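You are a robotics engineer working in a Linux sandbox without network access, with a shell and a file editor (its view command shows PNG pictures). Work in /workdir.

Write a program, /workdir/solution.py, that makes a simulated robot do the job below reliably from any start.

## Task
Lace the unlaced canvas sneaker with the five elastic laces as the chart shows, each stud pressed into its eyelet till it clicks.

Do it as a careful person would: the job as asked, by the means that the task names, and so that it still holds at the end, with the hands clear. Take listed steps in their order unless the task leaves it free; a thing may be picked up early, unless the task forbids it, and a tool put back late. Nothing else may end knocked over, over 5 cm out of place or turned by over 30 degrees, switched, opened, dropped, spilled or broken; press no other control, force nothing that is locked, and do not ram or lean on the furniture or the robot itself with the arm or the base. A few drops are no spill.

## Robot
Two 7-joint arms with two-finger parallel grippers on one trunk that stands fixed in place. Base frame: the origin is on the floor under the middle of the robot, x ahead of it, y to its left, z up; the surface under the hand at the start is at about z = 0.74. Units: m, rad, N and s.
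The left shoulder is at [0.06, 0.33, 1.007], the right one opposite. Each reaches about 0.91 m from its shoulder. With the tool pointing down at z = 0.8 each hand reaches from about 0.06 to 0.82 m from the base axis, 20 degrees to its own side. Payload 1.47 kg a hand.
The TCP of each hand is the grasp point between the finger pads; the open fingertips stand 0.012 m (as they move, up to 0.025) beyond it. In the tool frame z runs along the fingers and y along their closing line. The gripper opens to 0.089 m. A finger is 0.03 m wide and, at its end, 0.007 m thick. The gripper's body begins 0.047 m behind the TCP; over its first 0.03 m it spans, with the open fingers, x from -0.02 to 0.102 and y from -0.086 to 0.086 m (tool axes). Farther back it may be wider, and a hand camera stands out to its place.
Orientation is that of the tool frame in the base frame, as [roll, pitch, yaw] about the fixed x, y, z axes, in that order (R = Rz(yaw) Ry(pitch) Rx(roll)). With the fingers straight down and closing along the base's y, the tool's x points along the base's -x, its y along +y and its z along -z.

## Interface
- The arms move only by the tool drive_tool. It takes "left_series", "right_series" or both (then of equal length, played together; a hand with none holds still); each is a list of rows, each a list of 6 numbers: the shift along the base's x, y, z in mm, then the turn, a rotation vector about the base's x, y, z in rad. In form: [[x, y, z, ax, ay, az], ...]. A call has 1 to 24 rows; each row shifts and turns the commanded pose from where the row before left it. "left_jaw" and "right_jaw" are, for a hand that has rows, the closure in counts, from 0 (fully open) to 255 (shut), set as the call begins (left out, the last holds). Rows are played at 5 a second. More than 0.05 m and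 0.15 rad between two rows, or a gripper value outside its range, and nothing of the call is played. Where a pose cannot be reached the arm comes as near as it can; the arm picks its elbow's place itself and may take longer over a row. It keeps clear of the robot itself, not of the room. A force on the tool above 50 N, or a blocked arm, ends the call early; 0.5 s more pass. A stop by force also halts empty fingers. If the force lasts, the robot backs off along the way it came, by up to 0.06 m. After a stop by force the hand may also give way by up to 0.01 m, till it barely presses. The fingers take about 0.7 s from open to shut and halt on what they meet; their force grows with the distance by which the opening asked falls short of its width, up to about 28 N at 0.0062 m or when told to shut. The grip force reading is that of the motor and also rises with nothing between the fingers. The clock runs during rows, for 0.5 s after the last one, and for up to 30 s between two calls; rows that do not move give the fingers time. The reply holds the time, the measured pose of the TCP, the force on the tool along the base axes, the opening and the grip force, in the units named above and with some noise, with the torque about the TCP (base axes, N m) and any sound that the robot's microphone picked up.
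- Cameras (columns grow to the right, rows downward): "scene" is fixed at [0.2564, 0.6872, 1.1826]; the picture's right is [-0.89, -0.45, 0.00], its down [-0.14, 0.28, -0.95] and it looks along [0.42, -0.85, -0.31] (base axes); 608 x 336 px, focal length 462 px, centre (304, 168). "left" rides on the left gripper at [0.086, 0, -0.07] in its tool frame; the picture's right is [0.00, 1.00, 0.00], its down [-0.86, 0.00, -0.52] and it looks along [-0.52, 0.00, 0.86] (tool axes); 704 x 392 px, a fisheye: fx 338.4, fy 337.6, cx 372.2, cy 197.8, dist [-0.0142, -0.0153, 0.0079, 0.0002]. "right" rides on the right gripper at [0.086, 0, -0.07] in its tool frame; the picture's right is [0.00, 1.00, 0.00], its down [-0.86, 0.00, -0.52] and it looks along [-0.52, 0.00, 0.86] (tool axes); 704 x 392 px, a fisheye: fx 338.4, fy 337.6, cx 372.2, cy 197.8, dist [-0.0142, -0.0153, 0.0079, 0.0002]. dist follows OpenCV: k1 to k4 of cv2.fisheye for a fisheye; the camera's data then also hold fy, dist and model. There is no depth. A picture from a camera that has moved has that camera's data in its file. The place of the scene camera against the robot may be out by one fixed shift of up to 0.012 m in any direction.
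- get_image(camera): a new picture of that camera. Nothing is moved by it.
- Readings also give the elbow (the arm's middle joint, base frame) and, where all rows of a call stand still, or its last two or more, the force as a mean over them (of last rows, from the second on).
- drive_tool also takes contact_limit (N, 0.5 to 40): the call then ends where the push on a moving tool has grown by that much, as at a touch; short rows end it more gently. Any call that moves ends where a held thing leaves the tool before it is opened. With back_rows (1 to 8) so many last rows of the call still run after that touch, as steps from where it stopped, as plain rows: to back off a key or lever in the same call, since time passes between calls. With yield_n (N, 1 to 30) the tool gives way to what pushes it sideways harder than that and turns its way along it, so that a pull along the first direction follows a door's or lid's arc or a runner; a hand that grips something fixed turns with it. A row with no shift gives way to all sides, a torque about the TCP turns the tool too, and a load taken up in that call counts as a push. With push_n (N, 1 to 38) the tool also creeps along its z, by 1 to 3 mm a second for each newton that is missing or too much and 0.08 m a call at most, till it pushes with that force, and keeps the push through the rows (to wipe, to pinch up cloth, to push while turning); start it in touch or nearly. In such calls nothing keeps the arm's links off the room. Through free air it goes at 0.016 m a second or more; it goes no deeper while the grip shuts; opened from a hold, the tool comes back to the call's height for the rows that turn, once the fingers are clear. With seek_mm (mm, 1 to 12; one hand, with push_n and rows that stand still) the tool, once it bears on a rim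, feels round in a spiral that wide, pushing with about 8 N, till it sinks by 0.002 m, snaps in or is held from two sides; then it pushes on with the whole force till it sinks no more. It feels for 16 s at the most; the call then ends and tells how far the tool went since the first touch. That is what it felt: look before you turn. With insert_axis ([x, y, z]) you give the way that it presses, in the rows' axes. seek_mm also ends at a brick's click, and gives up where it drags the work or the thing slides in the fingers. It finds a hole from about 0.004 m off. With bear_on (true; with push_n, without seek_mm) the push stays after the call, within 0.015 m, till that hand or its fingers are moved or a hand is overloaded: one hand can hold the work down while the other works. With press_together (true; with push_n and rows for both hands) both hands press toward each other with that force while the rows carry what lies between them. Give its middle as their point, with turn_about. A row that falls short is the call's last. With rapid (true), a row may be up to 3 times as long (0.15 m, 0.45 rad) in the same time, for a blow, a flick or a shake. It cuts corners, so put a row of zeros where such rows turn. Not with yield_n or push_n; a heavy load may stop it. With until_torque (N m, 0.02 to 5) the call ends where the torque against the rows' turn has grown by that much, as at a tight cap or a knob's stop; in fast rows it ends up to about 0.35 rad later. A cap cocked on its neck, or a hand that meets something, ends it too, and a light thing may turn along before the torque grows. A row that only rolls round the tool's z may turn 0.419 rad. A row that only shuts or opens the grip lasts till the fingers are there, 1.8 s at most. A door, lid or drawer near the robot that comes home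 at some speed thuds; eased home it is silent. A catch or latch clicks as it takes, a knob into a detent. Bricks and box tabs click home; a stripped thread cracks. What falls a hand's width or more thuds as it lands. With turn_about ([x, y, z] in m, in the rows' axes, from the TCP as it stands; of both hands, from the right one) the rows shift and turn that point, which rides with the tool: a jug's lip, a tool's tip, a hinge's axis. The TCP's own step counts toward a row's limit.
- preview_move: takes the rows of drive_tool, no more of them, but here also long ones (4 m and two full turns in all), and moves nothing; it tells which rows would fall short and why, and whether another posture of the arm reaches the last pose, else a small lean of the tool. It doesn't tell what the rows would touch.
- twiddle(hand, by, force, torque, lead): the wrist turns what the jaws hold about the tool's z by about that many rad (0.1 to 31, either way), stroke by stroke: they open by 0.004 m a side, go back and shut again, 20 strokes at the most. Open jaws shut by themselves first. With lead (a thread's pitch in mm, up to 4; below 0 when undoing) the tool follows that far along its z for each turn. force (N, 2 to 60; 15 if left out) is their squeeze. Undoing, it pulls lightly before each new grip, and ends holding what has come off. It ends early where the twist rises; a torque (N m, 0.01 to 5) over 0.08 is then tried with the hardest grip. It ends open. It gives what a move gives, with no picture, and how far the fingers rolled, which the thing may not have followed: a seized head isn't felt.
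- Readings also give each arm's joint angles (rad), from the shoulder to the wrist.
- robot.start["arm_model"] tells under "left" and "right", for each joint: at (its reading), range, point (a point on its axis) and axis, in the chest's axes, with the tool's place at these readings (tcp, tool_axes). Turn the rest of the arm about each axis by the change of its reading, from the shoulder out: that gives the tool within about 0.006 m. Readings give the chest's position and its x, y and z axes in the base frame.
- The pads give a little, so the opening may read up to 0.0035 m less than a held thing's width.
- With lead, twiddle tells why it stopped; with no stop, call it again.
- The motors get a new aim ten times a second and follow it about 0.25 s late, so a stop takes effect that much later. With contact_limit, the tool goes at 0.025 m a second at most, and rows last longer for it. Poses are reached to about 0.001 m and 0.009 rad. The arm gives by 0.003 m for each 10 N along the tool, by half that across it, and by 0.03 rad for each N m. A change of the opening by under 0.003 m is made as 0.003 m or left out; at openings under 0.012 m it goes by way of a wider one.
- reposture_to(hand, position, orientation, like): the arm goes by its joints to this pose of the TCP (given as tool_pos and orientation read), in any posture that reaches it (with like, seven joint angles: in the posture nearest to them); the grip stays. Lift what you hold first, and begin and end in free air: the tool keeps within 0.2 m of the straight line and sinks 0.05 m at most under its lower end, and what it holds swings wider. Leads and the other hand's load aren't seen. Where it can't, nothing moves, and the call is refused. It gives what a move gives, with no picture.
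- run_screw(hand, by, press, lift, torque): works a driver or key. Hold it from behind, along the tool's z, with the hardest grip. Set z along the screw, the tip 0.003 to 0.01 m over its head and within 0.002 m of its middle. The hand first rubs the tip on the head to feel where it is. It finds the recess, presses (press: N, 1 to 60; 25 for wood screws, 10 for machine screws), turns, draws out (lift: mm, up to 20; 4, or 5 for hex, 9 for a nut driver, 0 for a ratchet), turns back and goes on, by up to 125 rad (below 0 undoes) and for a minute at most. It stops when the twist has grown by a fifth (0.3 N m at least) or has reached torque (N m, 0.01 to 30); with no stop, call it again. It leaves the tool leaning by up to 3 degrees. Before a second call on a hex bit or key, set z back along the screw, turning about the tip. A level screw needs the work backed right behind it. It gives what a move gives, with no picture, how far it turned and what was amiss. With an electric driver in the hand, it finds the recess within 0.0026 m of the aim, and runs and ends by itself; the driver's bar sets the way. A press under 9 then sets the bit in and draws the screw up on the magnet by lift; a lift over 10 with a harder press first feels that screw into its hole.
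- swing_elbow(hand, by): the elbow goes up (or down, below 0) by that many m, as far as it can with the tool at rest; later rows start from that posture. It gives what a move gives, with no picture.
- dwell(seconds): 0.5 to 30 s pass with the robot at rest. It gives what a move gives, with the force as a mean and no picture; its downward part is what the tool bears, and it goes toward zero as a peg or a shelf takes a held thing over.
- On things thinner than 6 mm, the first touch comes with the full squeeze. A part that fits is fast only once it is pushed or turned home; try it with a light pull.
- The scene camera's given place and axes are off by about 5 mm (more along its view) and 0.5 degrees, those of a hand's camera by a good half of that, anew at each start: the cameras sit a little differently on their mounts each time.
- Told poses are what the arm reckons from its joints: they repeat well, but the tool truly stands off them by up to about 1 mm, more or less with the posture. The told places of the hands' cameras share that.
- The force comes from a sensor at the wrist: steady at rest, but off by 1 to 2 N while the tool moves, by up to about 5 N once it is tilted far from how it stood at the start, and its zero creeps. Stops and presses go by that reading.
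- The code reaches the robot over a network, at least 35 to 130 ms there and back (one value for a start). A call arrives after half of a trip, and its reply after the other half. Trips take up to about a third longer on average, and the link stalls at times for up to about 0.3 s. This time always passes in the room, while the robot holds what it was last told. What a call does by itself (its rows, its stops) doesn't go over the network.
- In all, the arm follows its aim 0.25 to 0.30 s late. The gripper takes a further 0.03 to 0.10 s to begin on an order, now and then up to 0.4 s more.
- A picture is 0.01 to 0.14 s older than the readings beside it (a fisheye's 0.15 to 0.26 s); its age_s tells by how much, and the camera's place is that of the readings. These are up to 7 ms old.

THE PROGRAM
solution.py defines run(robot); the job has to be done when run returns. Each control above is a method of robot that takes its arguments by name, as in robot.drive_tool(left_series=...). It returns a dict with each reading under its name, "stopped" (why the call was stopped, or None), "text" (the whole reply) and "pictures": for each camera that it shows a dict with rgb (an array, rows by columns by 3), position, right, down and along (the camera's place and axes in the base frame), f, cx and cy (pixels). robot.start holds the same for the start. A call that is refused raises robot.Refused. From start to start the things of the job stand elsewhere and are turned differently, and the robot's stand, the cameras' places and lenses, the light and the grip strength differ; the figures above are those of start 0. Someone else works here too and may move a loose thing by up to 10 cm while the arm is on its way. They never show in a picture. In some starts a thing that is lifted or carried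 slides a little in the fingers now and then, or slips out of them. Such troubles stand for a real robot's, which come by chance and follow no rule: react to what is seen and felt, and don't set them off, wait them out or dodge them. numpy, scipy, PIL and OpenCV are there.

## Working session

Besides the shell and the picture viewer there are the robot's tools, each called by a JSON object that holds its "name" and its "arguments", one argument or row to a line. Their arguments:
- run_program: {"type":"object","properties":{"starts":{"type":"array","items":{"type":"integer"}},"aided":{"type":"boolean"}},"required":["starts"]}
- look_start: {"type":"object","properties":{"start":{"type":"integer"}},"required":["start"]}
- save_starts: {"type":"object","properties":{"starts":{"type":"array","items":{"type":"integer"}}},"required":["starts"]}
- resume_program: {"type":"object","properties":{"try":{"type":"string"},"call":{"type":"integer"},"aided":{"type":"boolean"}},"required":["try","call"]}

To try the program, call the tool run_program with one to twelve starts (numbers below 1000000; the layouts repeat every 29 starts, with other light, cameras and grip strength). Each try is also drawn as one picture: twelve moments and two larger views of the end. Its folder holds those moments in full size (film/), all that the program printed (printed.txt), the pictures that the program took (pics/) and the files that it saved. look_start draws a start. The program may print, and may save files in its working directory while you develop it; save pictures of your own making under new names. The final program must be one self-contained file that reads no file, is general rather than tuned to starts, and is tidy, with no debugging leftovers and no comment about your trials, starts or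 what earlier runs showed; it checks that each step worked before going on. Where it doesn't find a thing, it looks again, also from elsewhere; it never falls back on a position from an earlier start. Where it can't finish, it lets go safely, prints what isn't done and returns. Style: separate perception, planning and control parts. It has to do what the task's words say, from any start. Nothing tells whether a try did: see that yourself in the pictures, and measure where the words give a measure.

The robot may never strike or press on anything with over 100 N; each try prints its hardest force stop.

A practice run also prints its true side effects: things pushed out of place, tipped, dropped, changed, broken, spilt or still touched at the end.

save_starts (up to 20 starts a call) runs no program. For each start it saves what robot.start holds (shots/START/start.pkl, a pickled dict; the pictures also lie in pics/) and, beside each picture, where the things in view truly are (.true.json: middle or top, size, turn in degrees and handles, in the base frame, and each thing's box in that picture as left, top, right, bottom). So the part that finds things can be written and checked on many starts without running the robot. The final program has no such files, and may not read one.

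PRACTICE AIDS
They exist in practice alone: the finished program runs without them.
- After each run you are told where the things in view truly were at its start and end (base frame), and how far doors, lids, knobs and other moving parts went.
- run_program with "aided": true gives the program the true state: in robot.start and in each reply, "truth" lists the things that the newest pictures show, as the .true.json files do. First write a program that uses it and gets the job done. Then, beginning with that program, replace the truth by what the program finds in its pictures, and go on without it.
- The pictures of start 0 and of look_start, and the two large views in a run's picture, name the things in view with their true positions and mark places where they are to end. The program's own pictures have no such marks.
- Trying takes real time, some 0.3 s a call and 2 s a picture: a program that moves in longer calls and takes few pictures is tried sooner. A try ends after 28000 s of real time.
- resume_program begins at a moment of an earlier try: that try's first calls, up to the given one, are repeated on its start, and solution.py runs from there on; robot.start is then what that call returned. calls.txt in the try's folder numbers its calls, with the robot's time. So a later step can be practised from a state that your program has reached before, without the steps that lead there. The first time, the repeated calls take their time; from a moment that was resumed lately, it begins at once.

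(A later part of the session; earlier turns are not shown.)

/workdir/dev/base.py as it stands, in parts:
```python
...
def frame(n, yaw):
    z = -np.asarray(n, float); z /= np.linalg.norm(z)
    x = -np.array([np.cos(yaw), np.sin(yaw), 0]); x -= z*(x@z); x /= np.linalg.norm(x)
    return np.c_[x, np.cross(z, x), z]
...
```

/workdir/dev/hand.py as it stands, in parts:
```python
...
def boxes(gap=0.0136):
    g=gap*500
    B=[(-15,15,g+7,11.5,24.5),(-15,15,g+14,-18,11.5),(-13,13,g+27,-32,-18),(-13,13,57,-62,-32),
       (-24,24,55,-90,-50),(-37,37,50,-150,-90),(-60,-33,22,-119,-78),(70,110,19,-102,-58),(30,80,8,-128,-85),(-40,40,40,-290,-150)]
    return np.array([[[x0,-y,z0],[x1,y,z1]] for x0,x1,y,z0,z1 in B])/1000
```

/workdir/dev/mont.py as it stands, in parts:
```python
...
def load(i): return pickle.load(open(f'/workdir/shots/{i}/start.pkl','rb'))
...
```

View /workdir/dev/z.png

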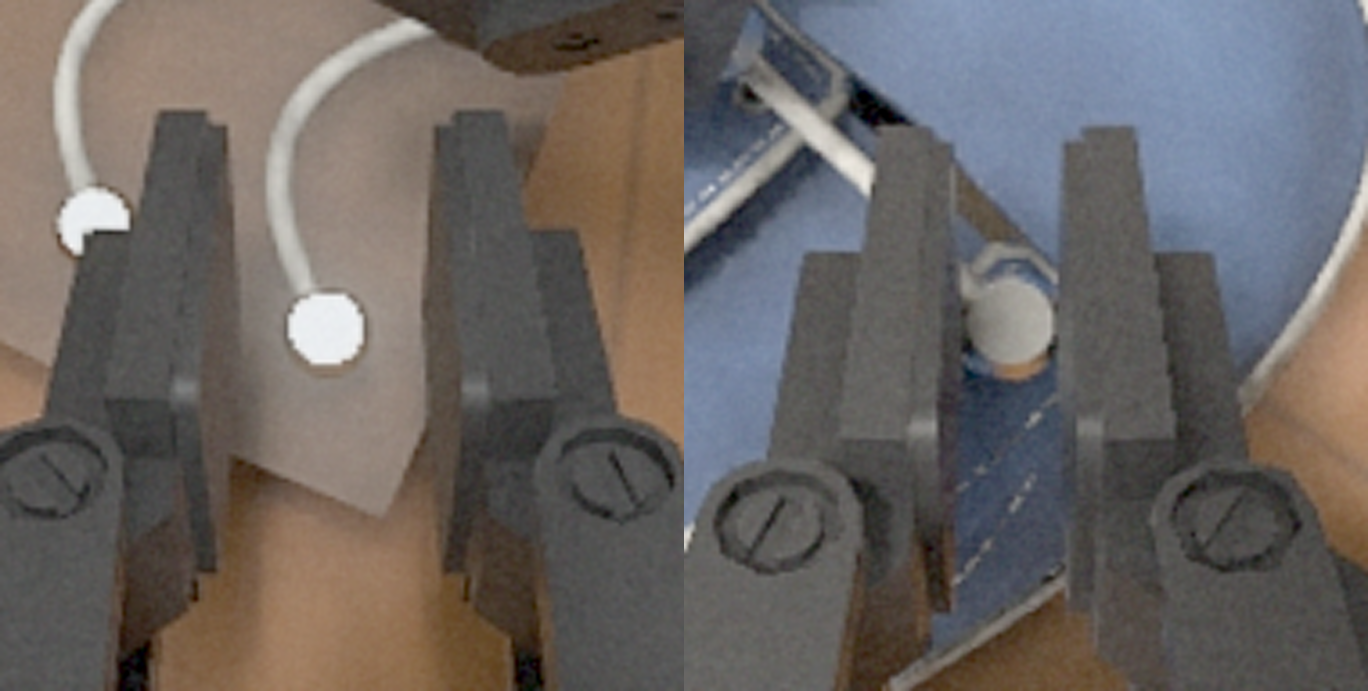

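```bash
mkdir -p /workdir/src && cd /workdir && cat > src/a_head.py <<'EOF'
"""Lace the unlaced sneaker with the five elastic laces, as the chart shows."""
import itertools
from collections import namedtuple

import cv2
import numpy as np
from scipy.optimize import least_squares, minimize
from scipy.spatial.transform import Rotation

MM = 0.001
DEG = np.pi / 180
UP = np.array([0.0, 0.0, 1.0])
HANDS = ("left", "right")
SIDE = {"left": 1, "right": -1}
OTHER = {"left": "right", "right": "left"}

TABLE = 0.74
HEAD_RADIUS, HEAD_HEIGHT, PIN_LENGTH = 6 * MM, 10 * MM, 8 * MM
BOARD = 16 * MM
CAMERA_MOUNT = np.array([86, 0, -70]) * MM
CORNER = np.array([-15, 0, 24.5]) * MM


def unit(v):
    v = np.asarray(v, float)
    return v / np.linalg.norm(v, axis=-1, keepdims=True)


def turn(rotation_vector):
    return Rotation.from_rotvec(rotation_vector).as_matrix()


def across(normal):
    """Two unit vectors that span the plane with this normal."""
    first = unit(np.cross([0, 1, 0] if abs(normal[1]) < 0.9 else UP, normal))
    return np.array([first, np.cross(normal, first)])


class Place(namedtuple("Place", "x y heading")):
    """Where a thing stands on the table."""

    def vector(self, v):
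        return np.asarray(v) @ turn(UP * self.heading).T

    def point(self, p):
        return self.vector(p) + [self.x, self.y, TABLE]

    def local(self, p):
        return (np.asarray(p) - [self.x, self.y, TABLE]) @ turn(UP * self.heading)


def eyelet(row, side):
    """Middle and outward axis of an eyelet in the shoe's frame (x to the toe, row 0 first)."""
    middle = np.array([59.2 - 19.27 * row, 25.2 * side, 57.6 + 3.07 * row]) * MM
    return middle, unit([np.tan(9 * DEG), side * np.tan(8 * DEG), 1])


def socket(slot, side):
    """Where a stud's head rests, in the holder's frame (the cords bow towards +x)."""
    return np.array([(34 * slot - 74) * MM, 25.9 * side * MM, BOARD])


EYELETS = list(itertools.product(range(5), (1, -1)))
EOF
cat > src/b_perc.py <<'EOF'


# ---------------------------------------------------------------- perception

class View:
    """A hand camera's picture, addressed by points of the base frame."""

    def __init__(self, picture, position):
        self.image = picture["rgb"].astype(np.float32)
        u, _, vt = np.linalg.svd(np.c_[picture["right"], picture["down"], picture["along"]])
        self.axes = u @ vt
        self.position = np.asarray(position)
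        self.focal = np.array([picture["f"], picture["fy"]])
        self.centre = np.array([picture["cx"], picture["cy"]])
        self.distortion = np.r_[picture["dist"][::-1], 1]

    def pixels(self, points):
        q = (points - self.position) @ self.axes
        radius = np.maximum(np.hypot(q[..., 0], q[..., 1]), 1e-9)
        angle = np.minimum(np.arctan2(radius, q[..., 2]), 1.5)
        bent = angle * np.polyval(self.distortion, angle ** 2)
        return self.centre + self.focal * q[..., :2] * (bent / radius)[..., None]

    def shows(self, points, margin=4):
        uv = self.pixels(points)
        size = np.array(self.image.shape[1::-1])
        return (np.all((uv > margin) & (uv < size - 1 - margin), axis=-1)
                & (np.linalg.norm((uv - self.centre) / self.focal, axis=-1) < 1.0))

    def colours(self, points):
        uv = self.pixels(points).astype(np.float32)
        rows = uv.reshape(len(uv), -1, 2)
        found = cv2.remap(self.image, rows, None, cv2.INTER_LINEAR, borderMode=cv2.BORDER_REPLICATE)
        return found.reshape(uv.shape[:-1] + (3,))

    def on_plane(self, points, origin, normal):
        """Where the lines of sight through the points meet a plane."""
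        rays = points - self.position
        return self.position + rays * ((origin - self.position) @ normal / (rays @ normal))[..., None]


def blueness(rgb):
    return (rgb[..., 2] - rgb[..., 0]) / (rgb[..., 2] + rgb[..., 0] + 30)


def ring_mean(image, inner, outer):
    span = np.arange(-int(outer), int(outer) + 1)
    radius = np.hypot(*np.meshgrid(span, span))
    kernel = ((radius >= inner) & (radius <= outer)).astype(np.float32)
    return cv2.filter2D(image, -1, kernel / kernel.sum())


class PlanView:
    """The picture as seen from straight above at one height, a pixel to the millimetre."""

    def __init__(self, view, middle, half, height):
        self.view, self.level = view, UP * (TABLE + height)
        self.corner = np.asarray(middle[:2]) - half
        xs, ys = (self.corner[i] + np.arange(0, 2 * half[i], MM) for i in range(2))
        points = np.stack([*np.meshgrid(xs, ys), np.full((len(ys), len(xs)), TABLE + height)], -1)
        self.rgb = view.colours(points)
        self.seen = view.shows(points)

    def match(self, features, headings, avoid=None):
        """The place at which the (answer map, point) features answer best, and their mean answer."""
        size = tuple(n // 2 for n in self.seen.shape[::-1])
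        allowed = np.ones(size[::-1], np.float32)
        if avoid is not None:
            at = np.round((np.array(avoid[:2]) - self.corner) / (2 * MM)).astype(int)
            cv2.circle(allowed, (int(at[0]), int(at[1])), 40, 0, -1)
        best = (-np.inf, None)
        for heading in headings:
            points = Place(*self.corner, heading).point([p for _, p in features])
            starts = (self.view.on_plane(points, self.level, UP)[:, :2] - self.corner) / MM
            scales = 2 * (self.view.position[2] - self.level[2]) / (self.view.position[2] - points[:, 2])
            total = allowed * sum(
                cv2.warpAffine(answer, np.array([[k, 0, x], [0, k, y]]), size, flags=cv2.WARP_INVERSE_MAP)
                for (answer, _), (x, y), k in zip(features, starts, scales))
            _, score, _, at = cv2.minMaxLoc(total)
            if score > best[0]:
                best = (score, Place(*(self.corner + np.array(at) * 2 * MM), heading))
        return best[1], best[0] / len(features)

    def answer(self, values, full):
        return cv2.GaussianBlur(np.clip(values / full, 0, 1).astype(np.float32) * self.seen, (0, 0), 1.0)


def find_shoe(view, middle, half, headings, filled=(), avoid=None):
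    """Rough place of the shoe, by its eyelets, the studs in them and the canvas around."""
    plan = PlanView(view, middle, half, 66 * MM)
    blue = blueness(plan.rgb)
    around = ring_mean(blue, 5, 7)
    canvas = np.clip(around / 0.08, 0, 1)
    holes = plan.answer((around - ring_mean(blue, 0, 2.5)) * canvas, 0.12)
    heads = plan.answer(np.maximum(ring_mean(blue, 9, 12), 0) - np.abs(ring_mean(blue, 0, 4.5)), 0.12)
    cloth = plan.answer(ring_mean(blue, 0, 4), 0.1)
    features = [(cloth, np.array([x, y, z]) * MM) for x, y, z in ((95, 0, 48), (110, 0, 44))]
    for key in EYELETS:
        point, axis = eyelet(*key)
        features.append((heads, point + axis * 0.7 * HEAD_HEIGHT) if key in filled else (holes, point))
    return plan.match(features, headings, avoid)


def find_holder(view, middle, half, headings, slots):
    """Rough place of the holder, by the laces left in it."""
    plan = PlanView(view, middle, half, BOARD + 6 * MM)
    pale = np.log(plan.rgb[..., 2] + 20)
    blue = blueness(plan.rgb)
    wooden = np.clip(-ring_mean(blue, 8, 14) / 0.05, 0, 1)
    heads = plan.answer((ring_mean(pale, 0, 4) - ring_mean(pale, 7.5, 10)) * wooden, 0.35)
    cords = plan.answer((ring_mean(pale, 0, 1.5) - ring_mean(pale, 4, 7)) * wooden, 0.4)
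    features = []
    for slot in slots:
        features += [(heads, socket(slot, side) + UP * HEAD_HEIGHT) for side in (1, -1)]
        features += [(cords, socket(slot, y / 25.9) + np.array([x, 0, 2]) * MM)
                     for x, y in ((10, 12), (13, 0), (10, -12))]
    return plan.match(features, headings)


def locate_eyelet(view, guess, axis):
    """Middle of the patch without blue near the guess, or None if it is no free eyelet."""
    span = np.arange(-7, 7.01, 0.25) * MM
    offsets = np.stack(np.meshgrid(span, span), -1)
    radius = np.linalg.norm(offsets, axis=-1) / MM
    plane, middle = across(axis), guess
    for _ in range(8):
        blue = blueness(view.colours(middle + offsets @ plane))
        canvas, hole = np.median(blue[(radius > 5) & (radius < 6.5)]), np.median(blue[radius < 3])
        if canvas - hole < 0.06 or canvas < 0.05:
            return None
        bare = np.clip((canvas - blue) / (canvas - hole) * 2 - 0.5, 0, 1)
        weight = bare * np.clip(5.3 - radius, 0, 1)
        middle = middle + (weight[..., None] * offsets).sum((0, 1)) / weight.sum() @ plane
    clean = bare[radius < 3].mean() > 0.85 and bare[(radius > 4.8) & (radius < 5.8)].mean() < 0.15
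    return middle if clean and view.shows(middle, 15) and np.linalg.norm(middle - guess) < 4 * MM else None


def locate_head(view, guess, axis, reach):
    """Middle of a stud's flat top within reach of the guess, and how sharply it stands out (0 to 1)."""
    angles = np.arange(0, 360, 10) * DEG
    circle = np.c_[np.cos(angles), np.sin(angles)]
    plane, middle = across(axis), guess
    for half, step in ((reach, 0.5 * MM), (0.5 * MM, 0.1 * MM)):
        span = np.arange(-half, half + step / 2, step)
        trials = middle + np.stack(np.meshgrid(span, span), -1).reshape(-1, 2) @ plane
        core, inside, outside = (np.log(view.colours(trials[:, None] + r * circle @ plane) + 20)
                                 for r in (HEAD_RADIUS / 2, HEAD_RADIUS - 0.7 * MM, HEAD_RADIUS + 0.5 * MM))
        top = core.mean(1, keepdims=True)
        apart = [np.tanh(np.linalg.norm(ring - top, axis=-1) / 0.6).mean(1) for ring in (core, inside, outside)]
        scores = apart[2] - apart[1] - 0.5 * apart[0]
        middle = trials[scores.argmax()]
    return middle, scores.max()


def camera_offset(view, tool_position, tool_axes, gap):
    """How far the camera sits off its told place (tool axes), from the outline of the fingertips."""
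    edges = []
    for s in (1, -1):
        edges += [((15, s * (gap / MM / 2 + y), 24.5), (0.6, 0, 0.45)) for y in np.linspace(2.8, 6.2, 8)]
        edges += [((15, s * (gap / MM / 2 + 7), z), (0, s, 0)) for z in np.linspace(15, 23, 8)]
        edges += [((x, s * gap / MM / 2, 23.5), (0, -s, 0)) for x in np.linspace(0, 12, 8)]
    points, outward = (np.array(part) for part in zip(*edges))
    points, outward = tool_position + points * MM @ tool_axes.T, unit(outward) @ tool_axes.T

    def contrast(shifts, width):
        moved = points - (np.atleast_2d(shifts) * MM @ view.axes.T)[:, None]
        outside, inside = (view.colours(moved + s * width * outward).max(-1) for s in (1, -1))
        return np.tanh((outside - inside) / 80).mean(1)

    grid = np.array(list(itertools.product(np.arange(-7, 7.1, 0.5), np.arange(-7, 7.1, 0.5), range(-9, 10, 3))))
    shift = grid[contrast(grid, 0.6 * MM).argmax()]
    fit = minimize(lambda s: -contrast(s, 0.35 * MM)[0], shift, method="Nelder-Mead",
                   options={"initial_simplex": shift + np.r_[np.zeros((1, 3)), np.diag([0.3, 0.3, 2])], "xatol": 0.02})
    return tool_axes.T @ view.axes @ fit.x * MM, -fit.fun
EOF
cat > dev/P.py <<'EOF'
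import sys,pickle,time,glob,json
sys.path.insert(0,'/workdir/dev')
exec(open('/workdir/src/a_head.py').read()+open('/workdir/src/b_perc.py').read())
np.set_printoptions(suppress=True,precision=2,linewidth=170)
def toolof(r,h): return np.array(r[h+'_tool_pos']),Rotation.from_euler('xyz',r[h+'_orientation']).as_matrix()
def mkview(p,off=np.zeros(3)):
    t,R=toolof(p['read'],p['cam']); return View(p,t+R@(CAMERA_MOUNT+off))
def shot(i,h='right'):
    s=pickle.load(open(f'/workdir/shots/{i}/start.pkl','rb')); p=dict(s['pictures'][h]); p['read']=s; p['cam']=h
    T=[]
    for f in glob.glob(f'/workdir/shots/{i}/pics/*.true.json'):
        d=json.load(open(f)); T+=d if isinstance(d,list) else d['things']
    p['truth']=T
    return p
EOF
cat > dev/t1.py <<'EOF'
from P import *
for i in range(29):
    p=shot(i); v=mkview(p); t=time.time()
    pl,s=find_shoe(v,(0.67,-0.08),np.array([0.22,0.3]),np.arange(-180,180,3)*DEG)
    t1=time.time()-t
    ph,sh=find_holder(v,(0.65,0.05),np.array([0.25,0.3]),np.arange(-180,180,3)*DEG,range(5))
    T={t['name']:t for t in p['truth']}
    a=T.get('unlaced canvas sneaker'); b=T.get('lace holder')
    st=np.array([t['centre'] for t in p['truth'] if t['name']=='lace stud'])
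    e=np.mean([np.linalg.norm(ph.point([socket(*k) for k in EYELETS])[:,:2]-q[:2],axis=1).min() for q in st])
    print(i,'%.3f %.3f %4.0f  %.2f'%(pl.x,pl.y,pl.heading/DEG,s),a and (a['centre'][:2],a['yaw']+90),'| %.3f %.3f %4.0f  %.2f'%(ph.x,ph.y,ph.heading/DEG,sh),'err %.0f'%(e*1000),'%.1f %.1f'%(t1,time.time()-t-t1))
L=pickle.load(open('/workdir/runs/013_start28/log.pkl','rb'))
for p in L[:10]:
    o,s=camera_offset(mkview(p),*toolof(p['read'],p['cam']),p['read'][p['cam']+'_finger_gap']); print(p['cam'],p['tag'],o*1000,'%.2f'%s)
EOF
cd dev && python3 t1.py
```

```text
0 0.696 -0.126  -18  0.48 ([0.707, -0.128], -16.0) | 0.654 0.060    9  0.65 err 6 0.3 0.6
1 0.648 -0.078    6  0.55 ([0.662, -0.073], 7.0) | 0.646 0.044 -102  0.36 err 47 0.3 0.5
2 0.636 -0.084   18  0.47 ([0.648, -0.087], 18.0) | 0.680 0.058  174  0.39 err 21 0.3 0.5
3 0.698 -0.140   -6  0.46 None | 0.724 0.120   30  0.44 err 5 0.2 0.5
4 0.638 -0.100   12  0.53 ([0.653, -0.092], 12.0) | 0.640 0.060  -24  0.37 err 33 0.2 0.5
5 0.640 -0.114  -24  0.49 ([0.637, -0.097], -22.0) | 0.666 0.060  177  0.46 err 26 0.3 0.5
6 0.686 -0.122    3  0.44 ([0.678, -0.114], 5.0) | 0.666 0.106 -150  0.40 err 9 0.3 0.5
7 0.654 -0.110  -18  0.51 None | 0.626 0.094  -33  0.55 err 1 0.3 0.5
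8 0.676 -0.068    3  0.46 ([0.668, -0.056], 4.0) | 0.698 0.124    3  0.56 err 5 0.3 0.5
9 0.672 -0.108   -6  0.50 ([0.684, -0.093], -6.0) | 0.652 0.116   21  0.37 err 24 0.3 0.5
10 0.708 -0.156   15  0.42 None | 0.576 0.076   12  0.70 err 7 0.3 0.5
11 0.684 -0.114  -24  0.49 None | 0.716 0.112  -12  0.51 err 3 0.2 0.5
12 0.634 -0.108   18  0.59 None | 0.600 0.096   -6  0.55 err 9 0.2 0.5
13 0.660 -0.072   -6  0.45 None | 0.688 0.104  -30  0.50 err 5 0.3 0.5
14 0.654 -0.044    0  0.56 ([0.67, -0.046], -1.0) | 0.632 0.126    3  0.48 err 11 0.3 0.5
15 0.628 -0.122  -27  0.64 ([0.632, -0.117], -27.0) | 0.628 0.070   -3  0.55 err 8 0.3 0.5
16 0.642 -0.128   -3  0.57 ([0.656, -0.129], -3.0) | 0.618 0.028   -3  0.72 err 7 0.2 0.5
17 0.682 -0.116  -21  0.43 ([0.674, -0.13], -22.0) | 0.728 0.080    0  0.50 err 16 0.3 0.5
18 0.698 -0.128  -12  0.49 None | 0.672 0.062    0  0.32 err 28 0.3 0.5
19 0.634 -0.102    9  0.50 None | 0.626 0.080  -18  0.64 err 4 0.3 0.5
20 0.680 -0.098  -15  0.48 None | 0.622 0.092   27  0.56 err 13 0.3 0.5
21 0.670 -0.096  -12  0.46 ([0.673, -0.108], -13.0) | 0.646 0.118   18  0.59 err 11 0.3 0.5
22 0.648 -0.112    0  0.52 ([0.65, -0.098], 0.0) | 0.692 0.132   12  0.36 err 25 0.2 0.5
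23 0.702 -0.086   -3  0.50 ([0.69, -0.074], -4.0) | 0.664 0.066   -6  0.50 err 6 0.3 0.5
24 0.630 -0.070  -12  0.56 ([0.646, -0.07], -10.0) | 0.678 0.118   12  0.52 err 2 0.3 0.5
25 0.658 -0.140   15  0.51 None | 0.560 0.084   33  0.61 err 9 0.3 0.5
26 0.626 -0.120  -21  0.53 ([0.632, -0.109], -20.0) | 0.718 0.108  -18  0.55 err 3 0.3 0.5
27 0.650 -0.146    9  0.48 None | 0.708 0.022   27  0.49 err 7 0.3 0.5
28 0.626 -0.076   -3  0.65 ([0.642, -0.074], -5.0) | 0.644 0.078  -12  0.50 err 2 0.3 0.5
left above [ 1.95  0.42 -3.7 ] 0.46
right above [-0.42  0.88  1.9 ] 0.65
left down [ 1.66  0.4  -3.43] 0.45
right down [-0.68  0.83  1.9 ] 0.53
left shut [ 6.19  0.45 -9.52] 0.53
right shut [ 3.17  0.85 -2.99] 0.55
left lift [  7.54   0.75 -11.1 ] 0.37
right lift [ 3.27  0.95 -2.86] 0.67
left over [ 6.13  0.34 -9.56] 0.42
right over [ 1.86  1.02 -1.7 ] 0.35
```

```bash
cd /workdir && cat > src/c_plan.py <<'EOF'


# ------------------------------------------------------------------ planning

# The chart, from the toe on: the rows of the left and right stud. A later lace lies over an earlier one.
CHART = ((0, 0), (1, 2), (2, 1), (3, 4), (4, 3))

LEAN = 55 * DEG
ARM_REACH = 0.645
SHOULDER = {hand: np.array([0.06, 0.33 * side, 1.007]) for hand, side in SIDE.items()}

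# Boxes (low corner, high corner) around the hand, in tool axes from the fingers' lower corner, and around the shoe.
HAND_BOXES = np.array([[[x0, -y, z0], [x1, y, z1]] for x0, x1, y, z0, z1 in (
    (-15, 15, 16, 11.5, 24.5), (-15, 15, 23, -18, 11.5), (-13, 13, 36, -32, -18), (-13, 13, 57, -62, -32),
    (-24, 24, 55, -90, -50), (-37, 37, 50, -150, -90), (-60, -33, 22, -119, -78), (70, 110, 19, -102, -58),
    (30, 80, 8, -128, -85), (-40, 40, 40, -290, -150))]) * MM - CORNER
SHOE_BOXES = np.array([[[x0, -y, 0], [x1, y, z]] for x0, x1, y, z in (
    (-141, 141, 52, 38), (-141, 80, 45, 55), (-141, -30, 42, 82), (-30, 66, 33, 75))]) * MM

# A hand's pose: where the lower corner of its fingertips is, and its axes.
Pose = namedtuple("Pose", "tip axes")


def leaning(azimuth, axis=UP, lean=LEAN):
    """Tool axes that lean back from a stud's axis, camera on top, fingers towards the azimuth."""
    ahead = np.array([np.cos(azimuth), np.sin(azimuth), 0])
    ahead = unit(ahead - axis * (ahead @ axis))
    z = np.sin(lean) * ahead - np.cos(lean) * axis
    x = np.cos(lean) * ahead + np.sin(lean) * axis
    return np.c_[x, np.cross(z, x), z]


def edge_points(boxes, step=0.02):
    points = []
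    for low, high in boxes:
        counts = np.ceil((high - low) / step).astype(int) + 1
        grid = np.array(list(itertools.product(*(np.linspace(0, 1, n) for n in counts))))
        points.append(low + grid[(grid % 1 == 0).sum(1) >= 2] * (high - low))
    return np.vstack(points)


HAND_POINTS = edge_points(HAND_BOXES)


def box_distance(points, boxes):
    outside = np.maximum(boxes[:, 0] - points[:, None], points[:, None] - boxes[:, 1])
    return (np.linalg.norm(np.maximum(outside, 0), axis=2) + np.minimum(outside.max(2), 0)).min()


def hand_room(a, b):
    return min(box_distance((HAND_POINTS @ p.axes.T + p.tip - q.tip) @ q.axes, HAND_BOXES) for p, q in ((a, b), (b, a)))


def shoe_room(pose, shoe):
    return box_distance(shoe.local(HAND_POINTS @ pose.axes.T + pose.tip), SHOE_BOXES)


def spare_reach(hand, pose):
    wrist = pose.tip - pose.axes @ CORNER - 0.247 * pose.axes[:, 2] - SHOULDER[hand]
    along = wrist @ pose.axes[:, 2]
    return ARM_REACH - np.hypot(along, np.sqrt(wrist @ wrist - along ** 2) - 0.076)


def plan_pair(tips, stud_axes, azimuths, shoe=None):
    """Poses of both hands at two studs with the most room, and that room. Azimuths come best first."""
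    options = {}
    for hand in HANDS:
        options[hand] = []
        for rank, azimuth in enumerate(azimuths[hand]):
            pose = Pose(tips[hand], leaning(azimuth, stud_axes[hand]))
            room = min(spare_reach(hand, pose) / 2, 12 * MM if shoe is None else shoe_room(pose, shoe))
            options[hand].append((room, rank, pose))
    best = (-np.inf, None, None)
    for left, right in itertools.product(options["left"], options["right"]):
        dislike = (left[1] + right[1]) * 0.3 * MM
        room = min(left[0], right[0], 12 * MM)
        if room - dislike > best[0]:
            room = min(room, hand_room(left[2], right[2]))
            if room - dislike > best[0]:
                best = (room - dislike, {"left": left[2], "right": right[2]}, room)
    return best[1:]


def plan_pick(holder, slot, shoe):
    sides = {hand: SIDE[hand] * (1 if np.cos(holder.heading) > 0 else -1) for hand in HANDS}
    tips = {hand: holder.point(socket(slot, sides[hand])) + UP * 3 * MM for hand in HANDS}
    spread = np.array(sorted(range(-20, 111, 10), key=lambda a: abs(a - 48))) * DEG
    return plan_pair(tips, dict.fromkeys(HANDS, UP), {hand: -SIDE[hand] * spread for hand in HANDS}, shoe)


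def plan_place(shoe, rows):
    spots = {hand: eyelet(row, SIDE[hand]) for hand, row in zip(HANDS, rows)}
    spread = np.array([45, 40, 50, 35, 30, 55, 25, 20, 60]) * DEG
    return plan_pair({hand: shoe.point(spots[hand][0]) for hand in HANDS},
                     {hand: shoe.vector(spots[hand][1]) for hand in HANDS},
                     {hand: shoe.heading - SIDE[hand] * spread for hand in HANDS})


def shifted(poses, shift):
    return {hand: Pose(pose.tip + shift, pose.axes) for hand, pose in poses.items()}


def stud_axis(pose):
    return pose.axes @ [np.sin(LEAN), 0, -np.cos(LEAN)]


def path(starts, goals, step, angle_step):
    """Evenly spaced poses up to the goals. Two hands swing about their middle, keeping their distance."""
    turns = {hand: Rotation.from_matrix(goals[hand].axes @ starts[hand].axes.T).as_rotvec() for hand in goals}
    count = max(1, *(int(np.ceil(max(np.linalg.norm(goals[hand].tip - starts[hand].tip) / step,
                                     np.linalg.norm(turns[hand]) / angle_step))) for hand in goals))
    poses = []
    for part in np.arange(1, count + 1) / count:
        tips = {hand: starts[hand].tip + part * (goals[hand].tip - starts[hand].tip) for hand in goals}
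        if len(goals) == 2:
            spans = [np.linalg.norm(ends["left"].tip - ends["right"].tip) for ends in (starts, goals)]
            middle, line = (tips["left"] + tips["right"]) / 2, unit(tips["left"] - tips["right"])
            tips = {hand: middle + SIDE[hand] * line * np.interp(part, (0, 1), spans) / 2 for hand in goals}
        poses.append({hand: Pose(tips[hand], turn(turns[hand] * part) @ starts[hand].axes) for hand in goals})
    return poses
EOF
cat > src/d_ctrl.py <<'EOF'


# ------------------------------------------------------------------- control

JAW_WIDE, JAW_READY, JAW_LOOSE, JAW_SHUT = 0, 195, 203, 255
JOINT_GIVE = np.array([0.8, 0.76, 1.05, 1.2, 4.0, 2.25, 2.0]) * MM
TOOL_GIVE = np.array([0.14, 0.14, 0.33]) * MM


class Trouble(Exception):
    """A step did not work out."""


class Arms:
    """Both arms: commanded and measured poses, forces, sounds and pictures."""

    def __init__(self, robot):
        self.robot, self.reading = robot, robot.start
        self.aim = {hand: self.pose(hand) for hand in HANDS}
        self.camera_offset = {hand: np.zeros(3) for hand in HANDS}
        self.snaps = 0

    def tool(self, hand):
        return (np.array(self.reading[hand + "_tool_pos"]),
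                Rotation.from_euler("xyz", self.reading[hand + "_orientation"]).as_matrix())

    def pose(self, hand):
        position, axes = self.tool(hand)
        return Pose(position + axes @ CORNER, axes)

    def force(self, hand):
        return np.array(self.reading.get(hand + "_mean force", self.reading[hand + "_wrist_force"]))

    def gap(self, hand):
        return self.reading[hand + "_finger_gap"]

    def look(self, hand):
        picture = self.robot.get_image(camera=hand)["pictures"][hand]
        position, axes = self.tool(hand)
        return View(picture, position + axes @ (CAMERA_MOUNT + self.camera_offset[hand]))

    def give(self, hand):
        """How far the fingertips yield to a force on them, as a matrix in m/N."""
        model, chest = self.robot.start["arm_model"][hand], np.array(self.reading["chest position"])
        pose, rotation, shift, levers = self.pose(hand), np.eye(3), np.zeros(3), []
        for axis, point, rest, angle in zip(unit(model["axis"]), np.array(model["point"]), model["at"],
                                            self.reading[hand + "_joint angles"]):
            levers.append(np.cross(rotation @ axis, pose.tip - (rotation @ point + shift + chest)))
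            joint = turn(axis * (angle - rest))
            shift, rotation = rotation @ (point - joint @ point) + shift, rotation @ joint
        levers = np.array(levers)
        return levers.T * JOINT_GIVE @ levers + pose.axes * TOOL_GIVE @ pose.axes.T

    def move(self, goals, jaws=None, step=0.025, angle_step=0.11, rest=2, **limits):
        """Drive to the goals and rest there for some rows. False if the robot stopped on the way."""
        poses = path(self.aim, goals, step, angle_step) + [goals] * rest
        for first in range(0, len(poses), 24):
            orders = {hand + "_jaw": jaw for hand, jaw in (jaws or {}).items()}
            for hand in goals:
                chain = [self.aim[hand]] + [both[hand] for both in poses[first:first + 24]]
                orders[hand + "_series"] = [
                    [*((b.tip - a.tip - (b.axes - a.axes) @ CORNER) / MM).tolist(),
                     *Rotation.from_matrix(b.axes @ a.axes.T).as_rotvec().tolist()] for a, b in zip(chain, chain[1:])]
                self.aim[hand] = chain[-1]
            self.reading = self.robot.drive_tool(**orders, **limits)
            self.snaps += any(line.startswith("heard") and "snap" in line for line in self.reading["text"].splitlines())
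            if self.reading["stopped"]:
                self.aim.update({hand: self.pose(hand) for hand in goals})
                return False
        return True

    def go(self, goals, jaws=None, **pace):
        """Move through free air and make sure of having arrived."""
        if not self.move(goals, jaws, **pace):
            raise Trouble("a move was stopped: %s" % self.reading["stopped"])
        for hand, goal in goals.items():
            if np.linalg.norm(self.pose(hand).tip - goal.tip) > 4 * MM:
                raise Trouble("the %s hand fell short of its place" % hand)

    def jaws(self, hands, jaw):
        self.move({hand: self.aim[hand] for hand in hands}, dict.fromkeys(hands, jaw), rest=3)

    def push(self, hand, spot, axis, zero, force, sink):
        """Bear on what is under the fingertips with this force, straight along the axis through the spot."""
        tip = self.pose(hand).tip
        wanted = spot + axis * ((tip - spot) @ axis - sink)
        shift = wanted - tip - self.give(hand) @ (axis * force - (self.force(hand) - zero))
        self.move({hand: Pose(self.aim[hand].tip + shift, self.aim[hand].axes)}, step=2.5 * MM)
        return (self.pose(hand).tip - spot) @ axis, (self.force(hand) - zero) @ axis
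EOF
cat > src/e_job.py <<'EOF'


# ------------------------------------------------------------------- the job

TRAVEL_HEIGHT = 0.125
GRIP_HEIGHT = 3 * MM
ALL_HEADINGS = np.arange(-180, 180, 3) * DEG


def moved(a, b):
    return np.hypot(a.x - b.x, a.y - b.y) + 0.08 * abs(np.sin((a.heading - b.heading) / 2)) * 2


def at_height(poses, height):
    return shifted(poses, UP * (TABLE + height - min(pose.tip[2] for pose in poses.values())))


class Job:
    def __init__(self, robot):
        self.arms = Arms(robot)
        self.shoe = self.holder = None
        self.slots = list(range(5))
        self.filled = []

    def prepare(self):
        arms = self.arms
        for azimuth, x, lean in ((105, 0.48, 10), (35, 0.50, 45)):
            arms.go({hand: Pose(np.array([x, 0.19 * SIDE[hand], TABLE + 0.2]),
                                leaning(-SIDE[hand] * azimuth * DEG, lean=lean * DEG)) for hand in HANDS},
                    dict.fromkeys(HANDS, JAW_READY))
        for hand in HANDS:
            note('calib'); arms.camera_offset[hand], score = camera_offset(arms.look(hand), *arms.tool(hand), arms.gap(hand))
            note(None, 'offset', hand, arms.camera_offset[hand] / MM, score)

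    def survey(self):
        arms = self.arms
        arms.go({hand: Pose(np.array([0.60, y, TABLE + 0.19]), leaning(-SIDE[hand] * 15 * DEG, lean=38 * DEG))
                 for hand, y in zip(HANDS, (0.12, -0.11))}, dict.fromkeys(HANDS, JAW_WIDE), rest=3)
        note('survey'); views = [arms.look(hand) for hand in HANDS]
        middle, half = (0.66, 0.0), np.array([0.28, 0.36])
        found = [find_shoe(view, middle, half, ALL_HEADINGS, self.filled) for view in views]
        self.shoe, score = max(found, key=lambda f: f[1]); note(None, 'shoe', found)
        found = [find_holder(view, middle, half, ALL_HEADINGS, self.slots) for view in views]
        self.holder, score = max(found, key=lambda f: f[1]); note(None, 'holder', found)

    def pick(self, slot):
        arms = self.arms
        for _ in range(3):
            grips, room = plan_pick(self.holder, slot, self.shoe)
            arms.go(at_height(grips, TRAVEL_HEIGHT), dict.fromkeys(HANDS, JAW_READY))
            note('holder'); view = arms.look("left")
            before = self.holder
            self.holder, score = find_holder(view, before, np.array([0.22, 0.22]), ALL_HEADINGS, self.slots)
            note(None, 'holder', self.holder, score, 'room', room / MM)
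            if moved(before, self.holder) < 8 * MM:
                break
        grips, room = plan_pick(self.holder, slot, self.shoe)
        arms.go(shifted(grips, UP * 22 * MM), rest=3)
        for reach, tag in ((5 * MM, 'hover'), (2 * MM, 'down')):
            for hand in HANDS:
                top = grips[hand].tip + UP * (HEAD_HEIGHT - GRIP_HEIGHT)
                note(tag); found, score = locate_head(arms.look(hand), top, UP, reach)
                grips[hand] = Pose(grips[hand].tip + found - top, grips[hand].axes)
                note(None, tag, hand, (found - top) / MM, score, 'tip', (arms.pose(hand).tip - grips[hand].tip) / MM)
                if score < 0.1:
                    raise Trouble("no stud under the %s hand" % hand)
            if tag == 'hover':
                arms.go(grips, step=6 * MM, rest=3)
        for _ in range(3):
            errors = {hand: (arms.pose(hand).tip - grips[hand].tip) for hand in HANDS}
            off = [hand for hand in HANDS if np.any(np.abs(errors[hand] @ grips[hand].axes) > np.array([0.7, 0.35, 0.7]) * MM)]
            if not off:
                break
            arms.go({hand: Pose(arms.aim[hand].tip - 0.7 * errors[hand], grips[hand].axes) for hand in off})
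        note(None, 'grip err', [(arms.pose(hand).tip - grips[hand].tip) @ grips[hand].axes / MM for hand in HANDS])
        arms.jaws(HANDS, JAW_SHUT)
        note(None, 'gaps', [arms.gap(hand) for hand in HANDS])
        arms.go(shifted(arms.aim, UP * 15 * MM), step=4 * MM, rest=0)
        arms.go(at_height(grips, TRAVEL_HEIGHT), rest=0)
        self.slots.remove(slot)

    def sight(self, rows):
        arms = self.arms
        for _ in range(3):
            places, room = plan_place(self.shoe, rows)
            arms.go(at_height(shifted(places, self.shoe.vector([-0.055, 0, 0])), TRAVEL_HEIGHT), step=0.02, angle_step=0.08, rest=3)
            note('sight'); views = {hand: arms.look(hand) for hand in HANDS}
            before = self.shoe
            found = [find_shoe(view, before, np.array([0.22, 0.22]), ALL_HEADINGS, self.filled) for view in views.values()]
            self.shoe, score = max(found, key=lambda f: f[1]); note(None, 'shoe', found, 'room', room / MM)
            if moved(before, self.shoe) < 8 * MM:
                break
        places, room = plan_place(self.shoe, rows)
        spots = {}
        for hand, row in zip(HANDS, rows):
            seen = {}
            for key in EYELETS:
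                if key not in self.filled:
                    point, axis = eyelet(*key)
                    found = locate_eyelet(views[hand], self.shoe.point(point), self.shoe.vector(axis))
                    if found is not None:
                        seen[key] = found
            fit = least_squares(lambda p: np.concatenate([(Place(*p).point(eyelet(*key)[0]) - found)[:2] for key, found in seen.items()]),
                                self.shoe, loss="soft_l1", f_scale=0.3 * MM)
            shoe = Place(*fit.x)
            note(None, hand, shoe, len(seen), 'rms', np.sqrt(np.mean(fit.fun ** 2)) / MM, 'own', (row, SIDE[hand]) in seen and (seen[row, SIDE[hand]] - shoe.point(eyelet(row, SIDE[hand])[0])) / MM)
            pose = arms.pose(hand)
            axis = stud_axis(pose)
            top = pose.tip + axis * (HEAD_HEIGHT - GRIP_HEIGHT)
            found, score = locate_head(views[hand], top, axis, 3 * MM)
            note(None, 'held', hand, (found - top) @ pose.axes / MM, score, arms.gap(hand))
            spots[hand] = shoe.point(eyelet(row, SIDE[hand])[0]) - places[hand].axes @ pose.axes.T @ (found - top)
        self.shoe = shoe
        return {hand: Pose(spots[hand], places[hand].axes) for hand in HANDS}

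    def set_stud(self, hand, place):
        arms, axis = self.arms, stud_axis(place)
        ahead = np.cross(axis, place.axes[:, 1])
        ahead *= np.sign(ahead @ place.axes[:, 2])
        for du, dv in ((0, 0), (2, 0), (-2, 0), (0, 2), (0, -2)):
            spot = place.tip + (du * ahead + dv * place.axes[:, 1]) * MM
            arms.go({hand: Pose(spot + axis * 13.5 * MM, place.axes)}, step=2 * MM)
            zero, snaps = arms.force(hand), arms.snaps
            touch, force = arms.push(hand, spot, axis, zero, 3, 2.5 * MM)
            while force < 2 and touch > 6 * MM:
                touch, force = arms.push(hand, spot, axis, zero, 3, 1 * MM)
            note(None, 'touch', hand, touch / MM, force, (arms.pose(hand).tip - spot - axis * touch) / MM)
            for wanted in (8, 12):
                height, force = arms.push(hand, spot, axis, zero, wanted, 0.5 * MM)
                note(None, 'set', hand, height / MM, force, (arms.pose(hand).tip - spot - axis * height) / MM, arms.snaps - snaps)
                if arms.snaps > snaps:
                    break
            caught = arms.snaps > snaps or touch - height > 0.8 * MM
            spot = arms.pose(hand).tip - axis * height
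            arms.push(hand, spot, axis, zero, 1.5, 0)
            if caught:
                return Pose(spot, place.axes), arms.snaps > snaps
            note('miss'); arms.look(hand)
        raise Trouble("the %s stud does not find its eyelet" % hand)

    def press_stud(self, hand, place):
        arms, axis = self.arms, stud_axis(place)
        arms.go({hand: Pose(place.tip + axis * 18 * MM, place.axes)}, step=2 * MM)
        zero, snaps = arms.force(hand), arms.snaps
        height, force = arms.push(hand, place.tip, axis, zero, 5, 2 * MM)
        for wanted in range(12, 45, 4):
            note(None, 'press', hand, height / MM, force, (arms.pose(hand).tip - place.tip - axis * height) / MM)
            if arms.snaps > snaps or arms.reading["stopped"]:
                break
            height, force = arms.push(hand, place.tip, axis, zero, wanted, 0.3 * MM)
        note(None, 'snap', arms.snaps - snaps, arms.reading["stopped"])
        arms.move({hand: Pose(place.tip + axis * 24 * MM, place.axes)}, step=6 * MM, rest=1)
        return arms.snaps > snaps

    def lace(self, rows):
        arms = self.arms
        self.pick(self.slots[0])
        places = self.sight(rows)
        above = {hand: Pose(place.tip + stud_axis(place) * 22 * MM, place.axes) for hand, place in places.items()}
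        arms.go(shifted(above, UP * 15 * MM), step=0.015, rest=0)
        arms.go(above, step=5 * MM, rest=1)
        snapped = {}
        for hand in HANDS:
            places[hand], snapped[hand] = self.set_stud(hand, places[hand])
        arms.jaws(HANDS, JAW_LOOSE)
        arms.go({hand: Pose(place.tip + stud_axis(place) * 24 * MM, place.axes) for hand, place in places.items()}, step=4 * MM)
        for hand in HANDS:
            place, axis = places[hand], stud_axis(places[hand])
            top = place.tip + axis * (HEAD_HEIGHT + 5 * MM)
            note('set'); found, score = locate_head(arms.look(hand), top, axis, 3 * MM)
            note(None, 'standing', hand, (found - top) / MM, score)
            places[hand] = Pose(place.tip + found - top, place.axes)
        arms.jaws(HANDS, JAW_SHUT)
        for hand in HANDS:
            if not snapped[hand] and not self.press_stud(hand, places[hand]):
                raise Trouble("the %s stud did not click" % hand)
        self.filled += [(row, SIDE[hand]) for hand, row in zip(HANDS, rows)]
        arms.go(at_height(places, TRAVEL_HEIGHT), dict.fromkeys(HANDS, JAW_READY), step=0.015)
        note('done'); arms.look("left")


def run(robot):
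    job = Job(robot)
    job.prepare()
    job.survey()
    for rows in CHART[:LACES]:
        job.lace(rows)
    job.survey()
EOF
cat > dev/rec.py <<'EOF'


import pickle as _pk, traceback as _tb
_TAG = ['']; _LOG = []; _OUT = []; _LAST = [None]
def _f(a):
    if isinstance(a, Place): return '(%.4f %.4f %.1f)' % (a.x, a.y, a.heading/DEG)
    if isinstance(a, np.ndarray): return '['+' '.join('%.2f' % x for x in a.ravel())+']'
    if isinstance(a, (list, tuple)): return '['+' '.join(_f(x) for x in a)+']'
    if isinstance(a, (float, np.floating)): return '%.4f' % a if abs(a) < 0.03 else '%.2f' % a
    return str(a)
def note(tag, *a):
    if tag: _TAG[0] = tag
    if a: _OUT.append('%6.1f ' % _LAST[0]['time_s']+' '.join(_f(x) for x in a))
class _Rec:
    def __init__(s, robot):
        s._r = robot; s.start = robot.start; s.Refused = robot.Refused; _LAST[0] = robot.start; s.n = 0
    def __getattr__(s, name):
        def f(**k):
            r = getattr(s._r, name)(**k); s.n += 1
            if name == 'get_image':
                p = dict(r['pictures'][k['camera']]); p.update(tag=_TAG[0], cam=k['camera'], truth=r.get('truth'), call=s.n,
                    read={a: b for a, b in _LAST[0].items() if a not in ('pictures', 'arm_model')})
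                _LOG.append(p); note(None, '   pic', len(_LOG)-1, _TAG[0], k['camera'], 'call', s.n)
            elif 'left_tool_pos' in r:
                _LAST[0] = r
                x = [l for l in r['text'].split('\n') if not l.startswith(('left', 'right', 'chest', 'time', 'stops so far'))]
                if x: note(None, '   call', s.n, x)
            return r
        return f
_run = run
def run(robot):
    try:
        _run(_Rec(robot))
    except Exception:
        _OUT.append(_tb.format_exc()); print(_tb.format_exc()[-250:])
    finally:
        _pk.dump(_LOG, open('log.pkl', 'wb')); open('notes.txt', 'w').write('\n'.join(_OUT)+'\n')
EOF
cat > build.sh <<'EOF'
#!/bin/bash
cd /workdir; cat src/[a-e]_*.py dev/rec.py > solution.py; for a in "$@"; do echo "$a" >> solution.py; done; python3 -c "import solution"
EOF
chmod +x build.sh; ./build.sh "LACES = 5"; python3 - <<'EOF'
import time,numpy as np,solution as S
from solution import *
t=time.time()
for sh,ho in [((0.642,-0.074,-5),(0.644,0.078,-13)),((0.707,-0.128,-16),(0.648,0.062,10)),((0.67,-0.046,-1),(0.632,0.126,3)),((0.656,-0.129,-3),(0.618,0.028,-3)),((0.65,-0.135,9),(0.708,0.022,27)),((0.66,-0.072,-6),(0.684,0.107,-31)),((0.658,-0.13,15),(0.556,0.076,33))]:
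    sh=Place(sh[0],sh[1],sh[2]*DEG); ho=Place(ho[0],ho[1],ho[2]*DEG)
    az=lambda g:[round(np.arctan2(g[h].axes[1,2],g[h].axes[0,2])/DEG) for h in HANDS]
    print([(az(g),round(r*1000)) for g,r in (plan_pick(ho,k,sh) for k in range(5))],[(az(g),round(r*1000)) for g,r in (plan_place(sh,r) for r in CHART)])
print(time.time()-t)
EOF
```

```text
[([-100, 10], 12), ([-100, 0], 12), ([-100, 0], 12), ([-100, 0], 12), ([-100, 0], 12)] [([-58, 39], 12), ([-58, 48], 12), ([-58, 48], 12), ([-58, 48], 12), ([-58, 48], 12)]
[([-80, 20], 12), ([-90, 10], 12), ([-90, 10], 12), ([-90, 10], 12), ([-90, 10], 12)] [([-60, 37], 12), ([-69, 37], 12), ([-69, 37], 12), ([-69, 37], 12), ([-69, 37], 12)]
[([-80, 30], 12), ([-80, 20], 12), ([-80, 20], 12), ([-80, 20], 12), ([-80, 20], 12)] [([-45, 52], 12), ([-54, 52], 12), ([-54, 52], 12), ([-54, 52], 12), ([-54, 52], 12)]
[([-90, 20], 12), ([-90, 10], 12), ([-90, 10], 11), ([-90, 0], 12), ([-90, 0], 12)] [([-56, 41], 12), ([-56, 50], 12), ([-56, 50], 12), ([-56, 50], 12), ([-56, 50], 12)]
[([-60, 10], -2), ([-80, 10], 2), ([-70, 20], 6), ([-70, 20], 9), ([-60, 30], 12)] [([-35, 62], 12), ([-44, 62], 12), ([-44, 62], 12), ([-44, 62], 12), ([-44, 62], 12)]
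[([-70, 40], 11), ([-50, 40], 8), ([-60, 20], 8), ([-90, 10], 8), ([-90, 0], 9)] [([-59, 38], 12), ([-59, 47], 12), ([-59, 47], 12), ([-59, 47], 12), ([-59, 47], 12)]
[([-50, 50], 12), ([-50, 50], 12), ([-50, 50], 12), ([-50, 50], 12), ([-50, 50], 12)] [([-29, 68], 12), ([-38, 68], 12), ([-38, 68], 12), ([-38, 68], 12), ([-38, 68], 12)]
1.1311917304992676
```

{"name": "run_program", "arguments": {
  "starts": [57],
  "aided": true
}}

```text
start 57: the program ran to its end; ended at 236 s after 166 calls; force stops 1, the hardest at 50 N; side effects: none; picture: runs/017_start57/film.png
truly, at the start (base frame, m): elastic lace middle [0.581, 0.093, 0.758]; lace stud middle [0.577, 0.121, 0.757], turned -103.0 degrees; lace stud middle [0.565, 0.07, 0.757], turned -103.0 degrees; elastic lace middle [0.614, 0.085, 0.758]; lace stud middle [0.611, 0.113, 0.757], turned -103.0 degrees; lace stud middle [0.598, 0.062, 0.757], turned -103.0 degrees; elastic lace middle [0.647, 0.077, 0.758]; lace stud middle [0.644, 0.105, 0.757], turned -103.0 degrees; lace stud middle [0.631, 0.054, 0.757], turned -103.0 degrees; elastic lace middle [0.68, 0.069, 0.758]; lace stud middle [0.677, 0.097, 0.757], turned -103.0 degrees; lace stud middle [0.665, 0.046, 0.757], turned -103.0 degrees; elastic lace middle [0.713, 0.061, 0.758]; lace stud middle [0.71, 0.089, 0.757], turned -103.0 degrees; lace stud middle [0.698, 0.038, 0.757], turned -103.0 degrees; lace holder middle [0.644, 0.078, 0.748], turned -103.0 degrees
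truly, at the end (base frame, m): elastic lace middle [0.702, -0.081, 0.798]; lace stud middle [0.703, -0.055, 0.8], turned -45.0 degrees; lace stud middle [0.699, -0.106, 0.8], turned -66.0 degrees; elastic lace middle [0.677, -0.081, 0.799]; lace stud middle [0.684, -0.054, 0.803], turned -52.0 degrees; lace stud middle [0.661, -0.103, 0.806], turned -71.0 degrees; elastic lace middle [0.675, -0.075, 0.799]; lace stud middle [0.665, -0.052, 0.806], turned -51.0 degrees; lace stud middle [0.68, -0.104, 0.803], turned -61.0 degrees; elastic lace middle [0.68, 0.069, 0.758]; lace stud middle [0.677, 0.096, 0.757], turned -104.0 degrees; lace stud middle [0.665, 0.046, 0.757], turned -104.0 degrees; elastic lace middle [0.713, 0.061, 0.758]; lace stud middle [0.71, 0.088, 0.757], turned -104.0 degrees; lace stud middle [0.698, 0.038, 0.757], turned -103.0 degrees; laced canvas sneaker middle [0.74, -0.312, 0.781], turned -94.0 degrees
o(shifted(grips, UP * 22 * MM), rest=3)
    ~~~~~~~^^^^^^^^^^^^^^^^^^^^^^^^^^^^^^^^^^^^^^
  File "solution.py", line 435, in go
    raise Trouble("the %s hand fell short of its place" % hand)
<run_path>.Trouble: the left hand fell short of its place
```

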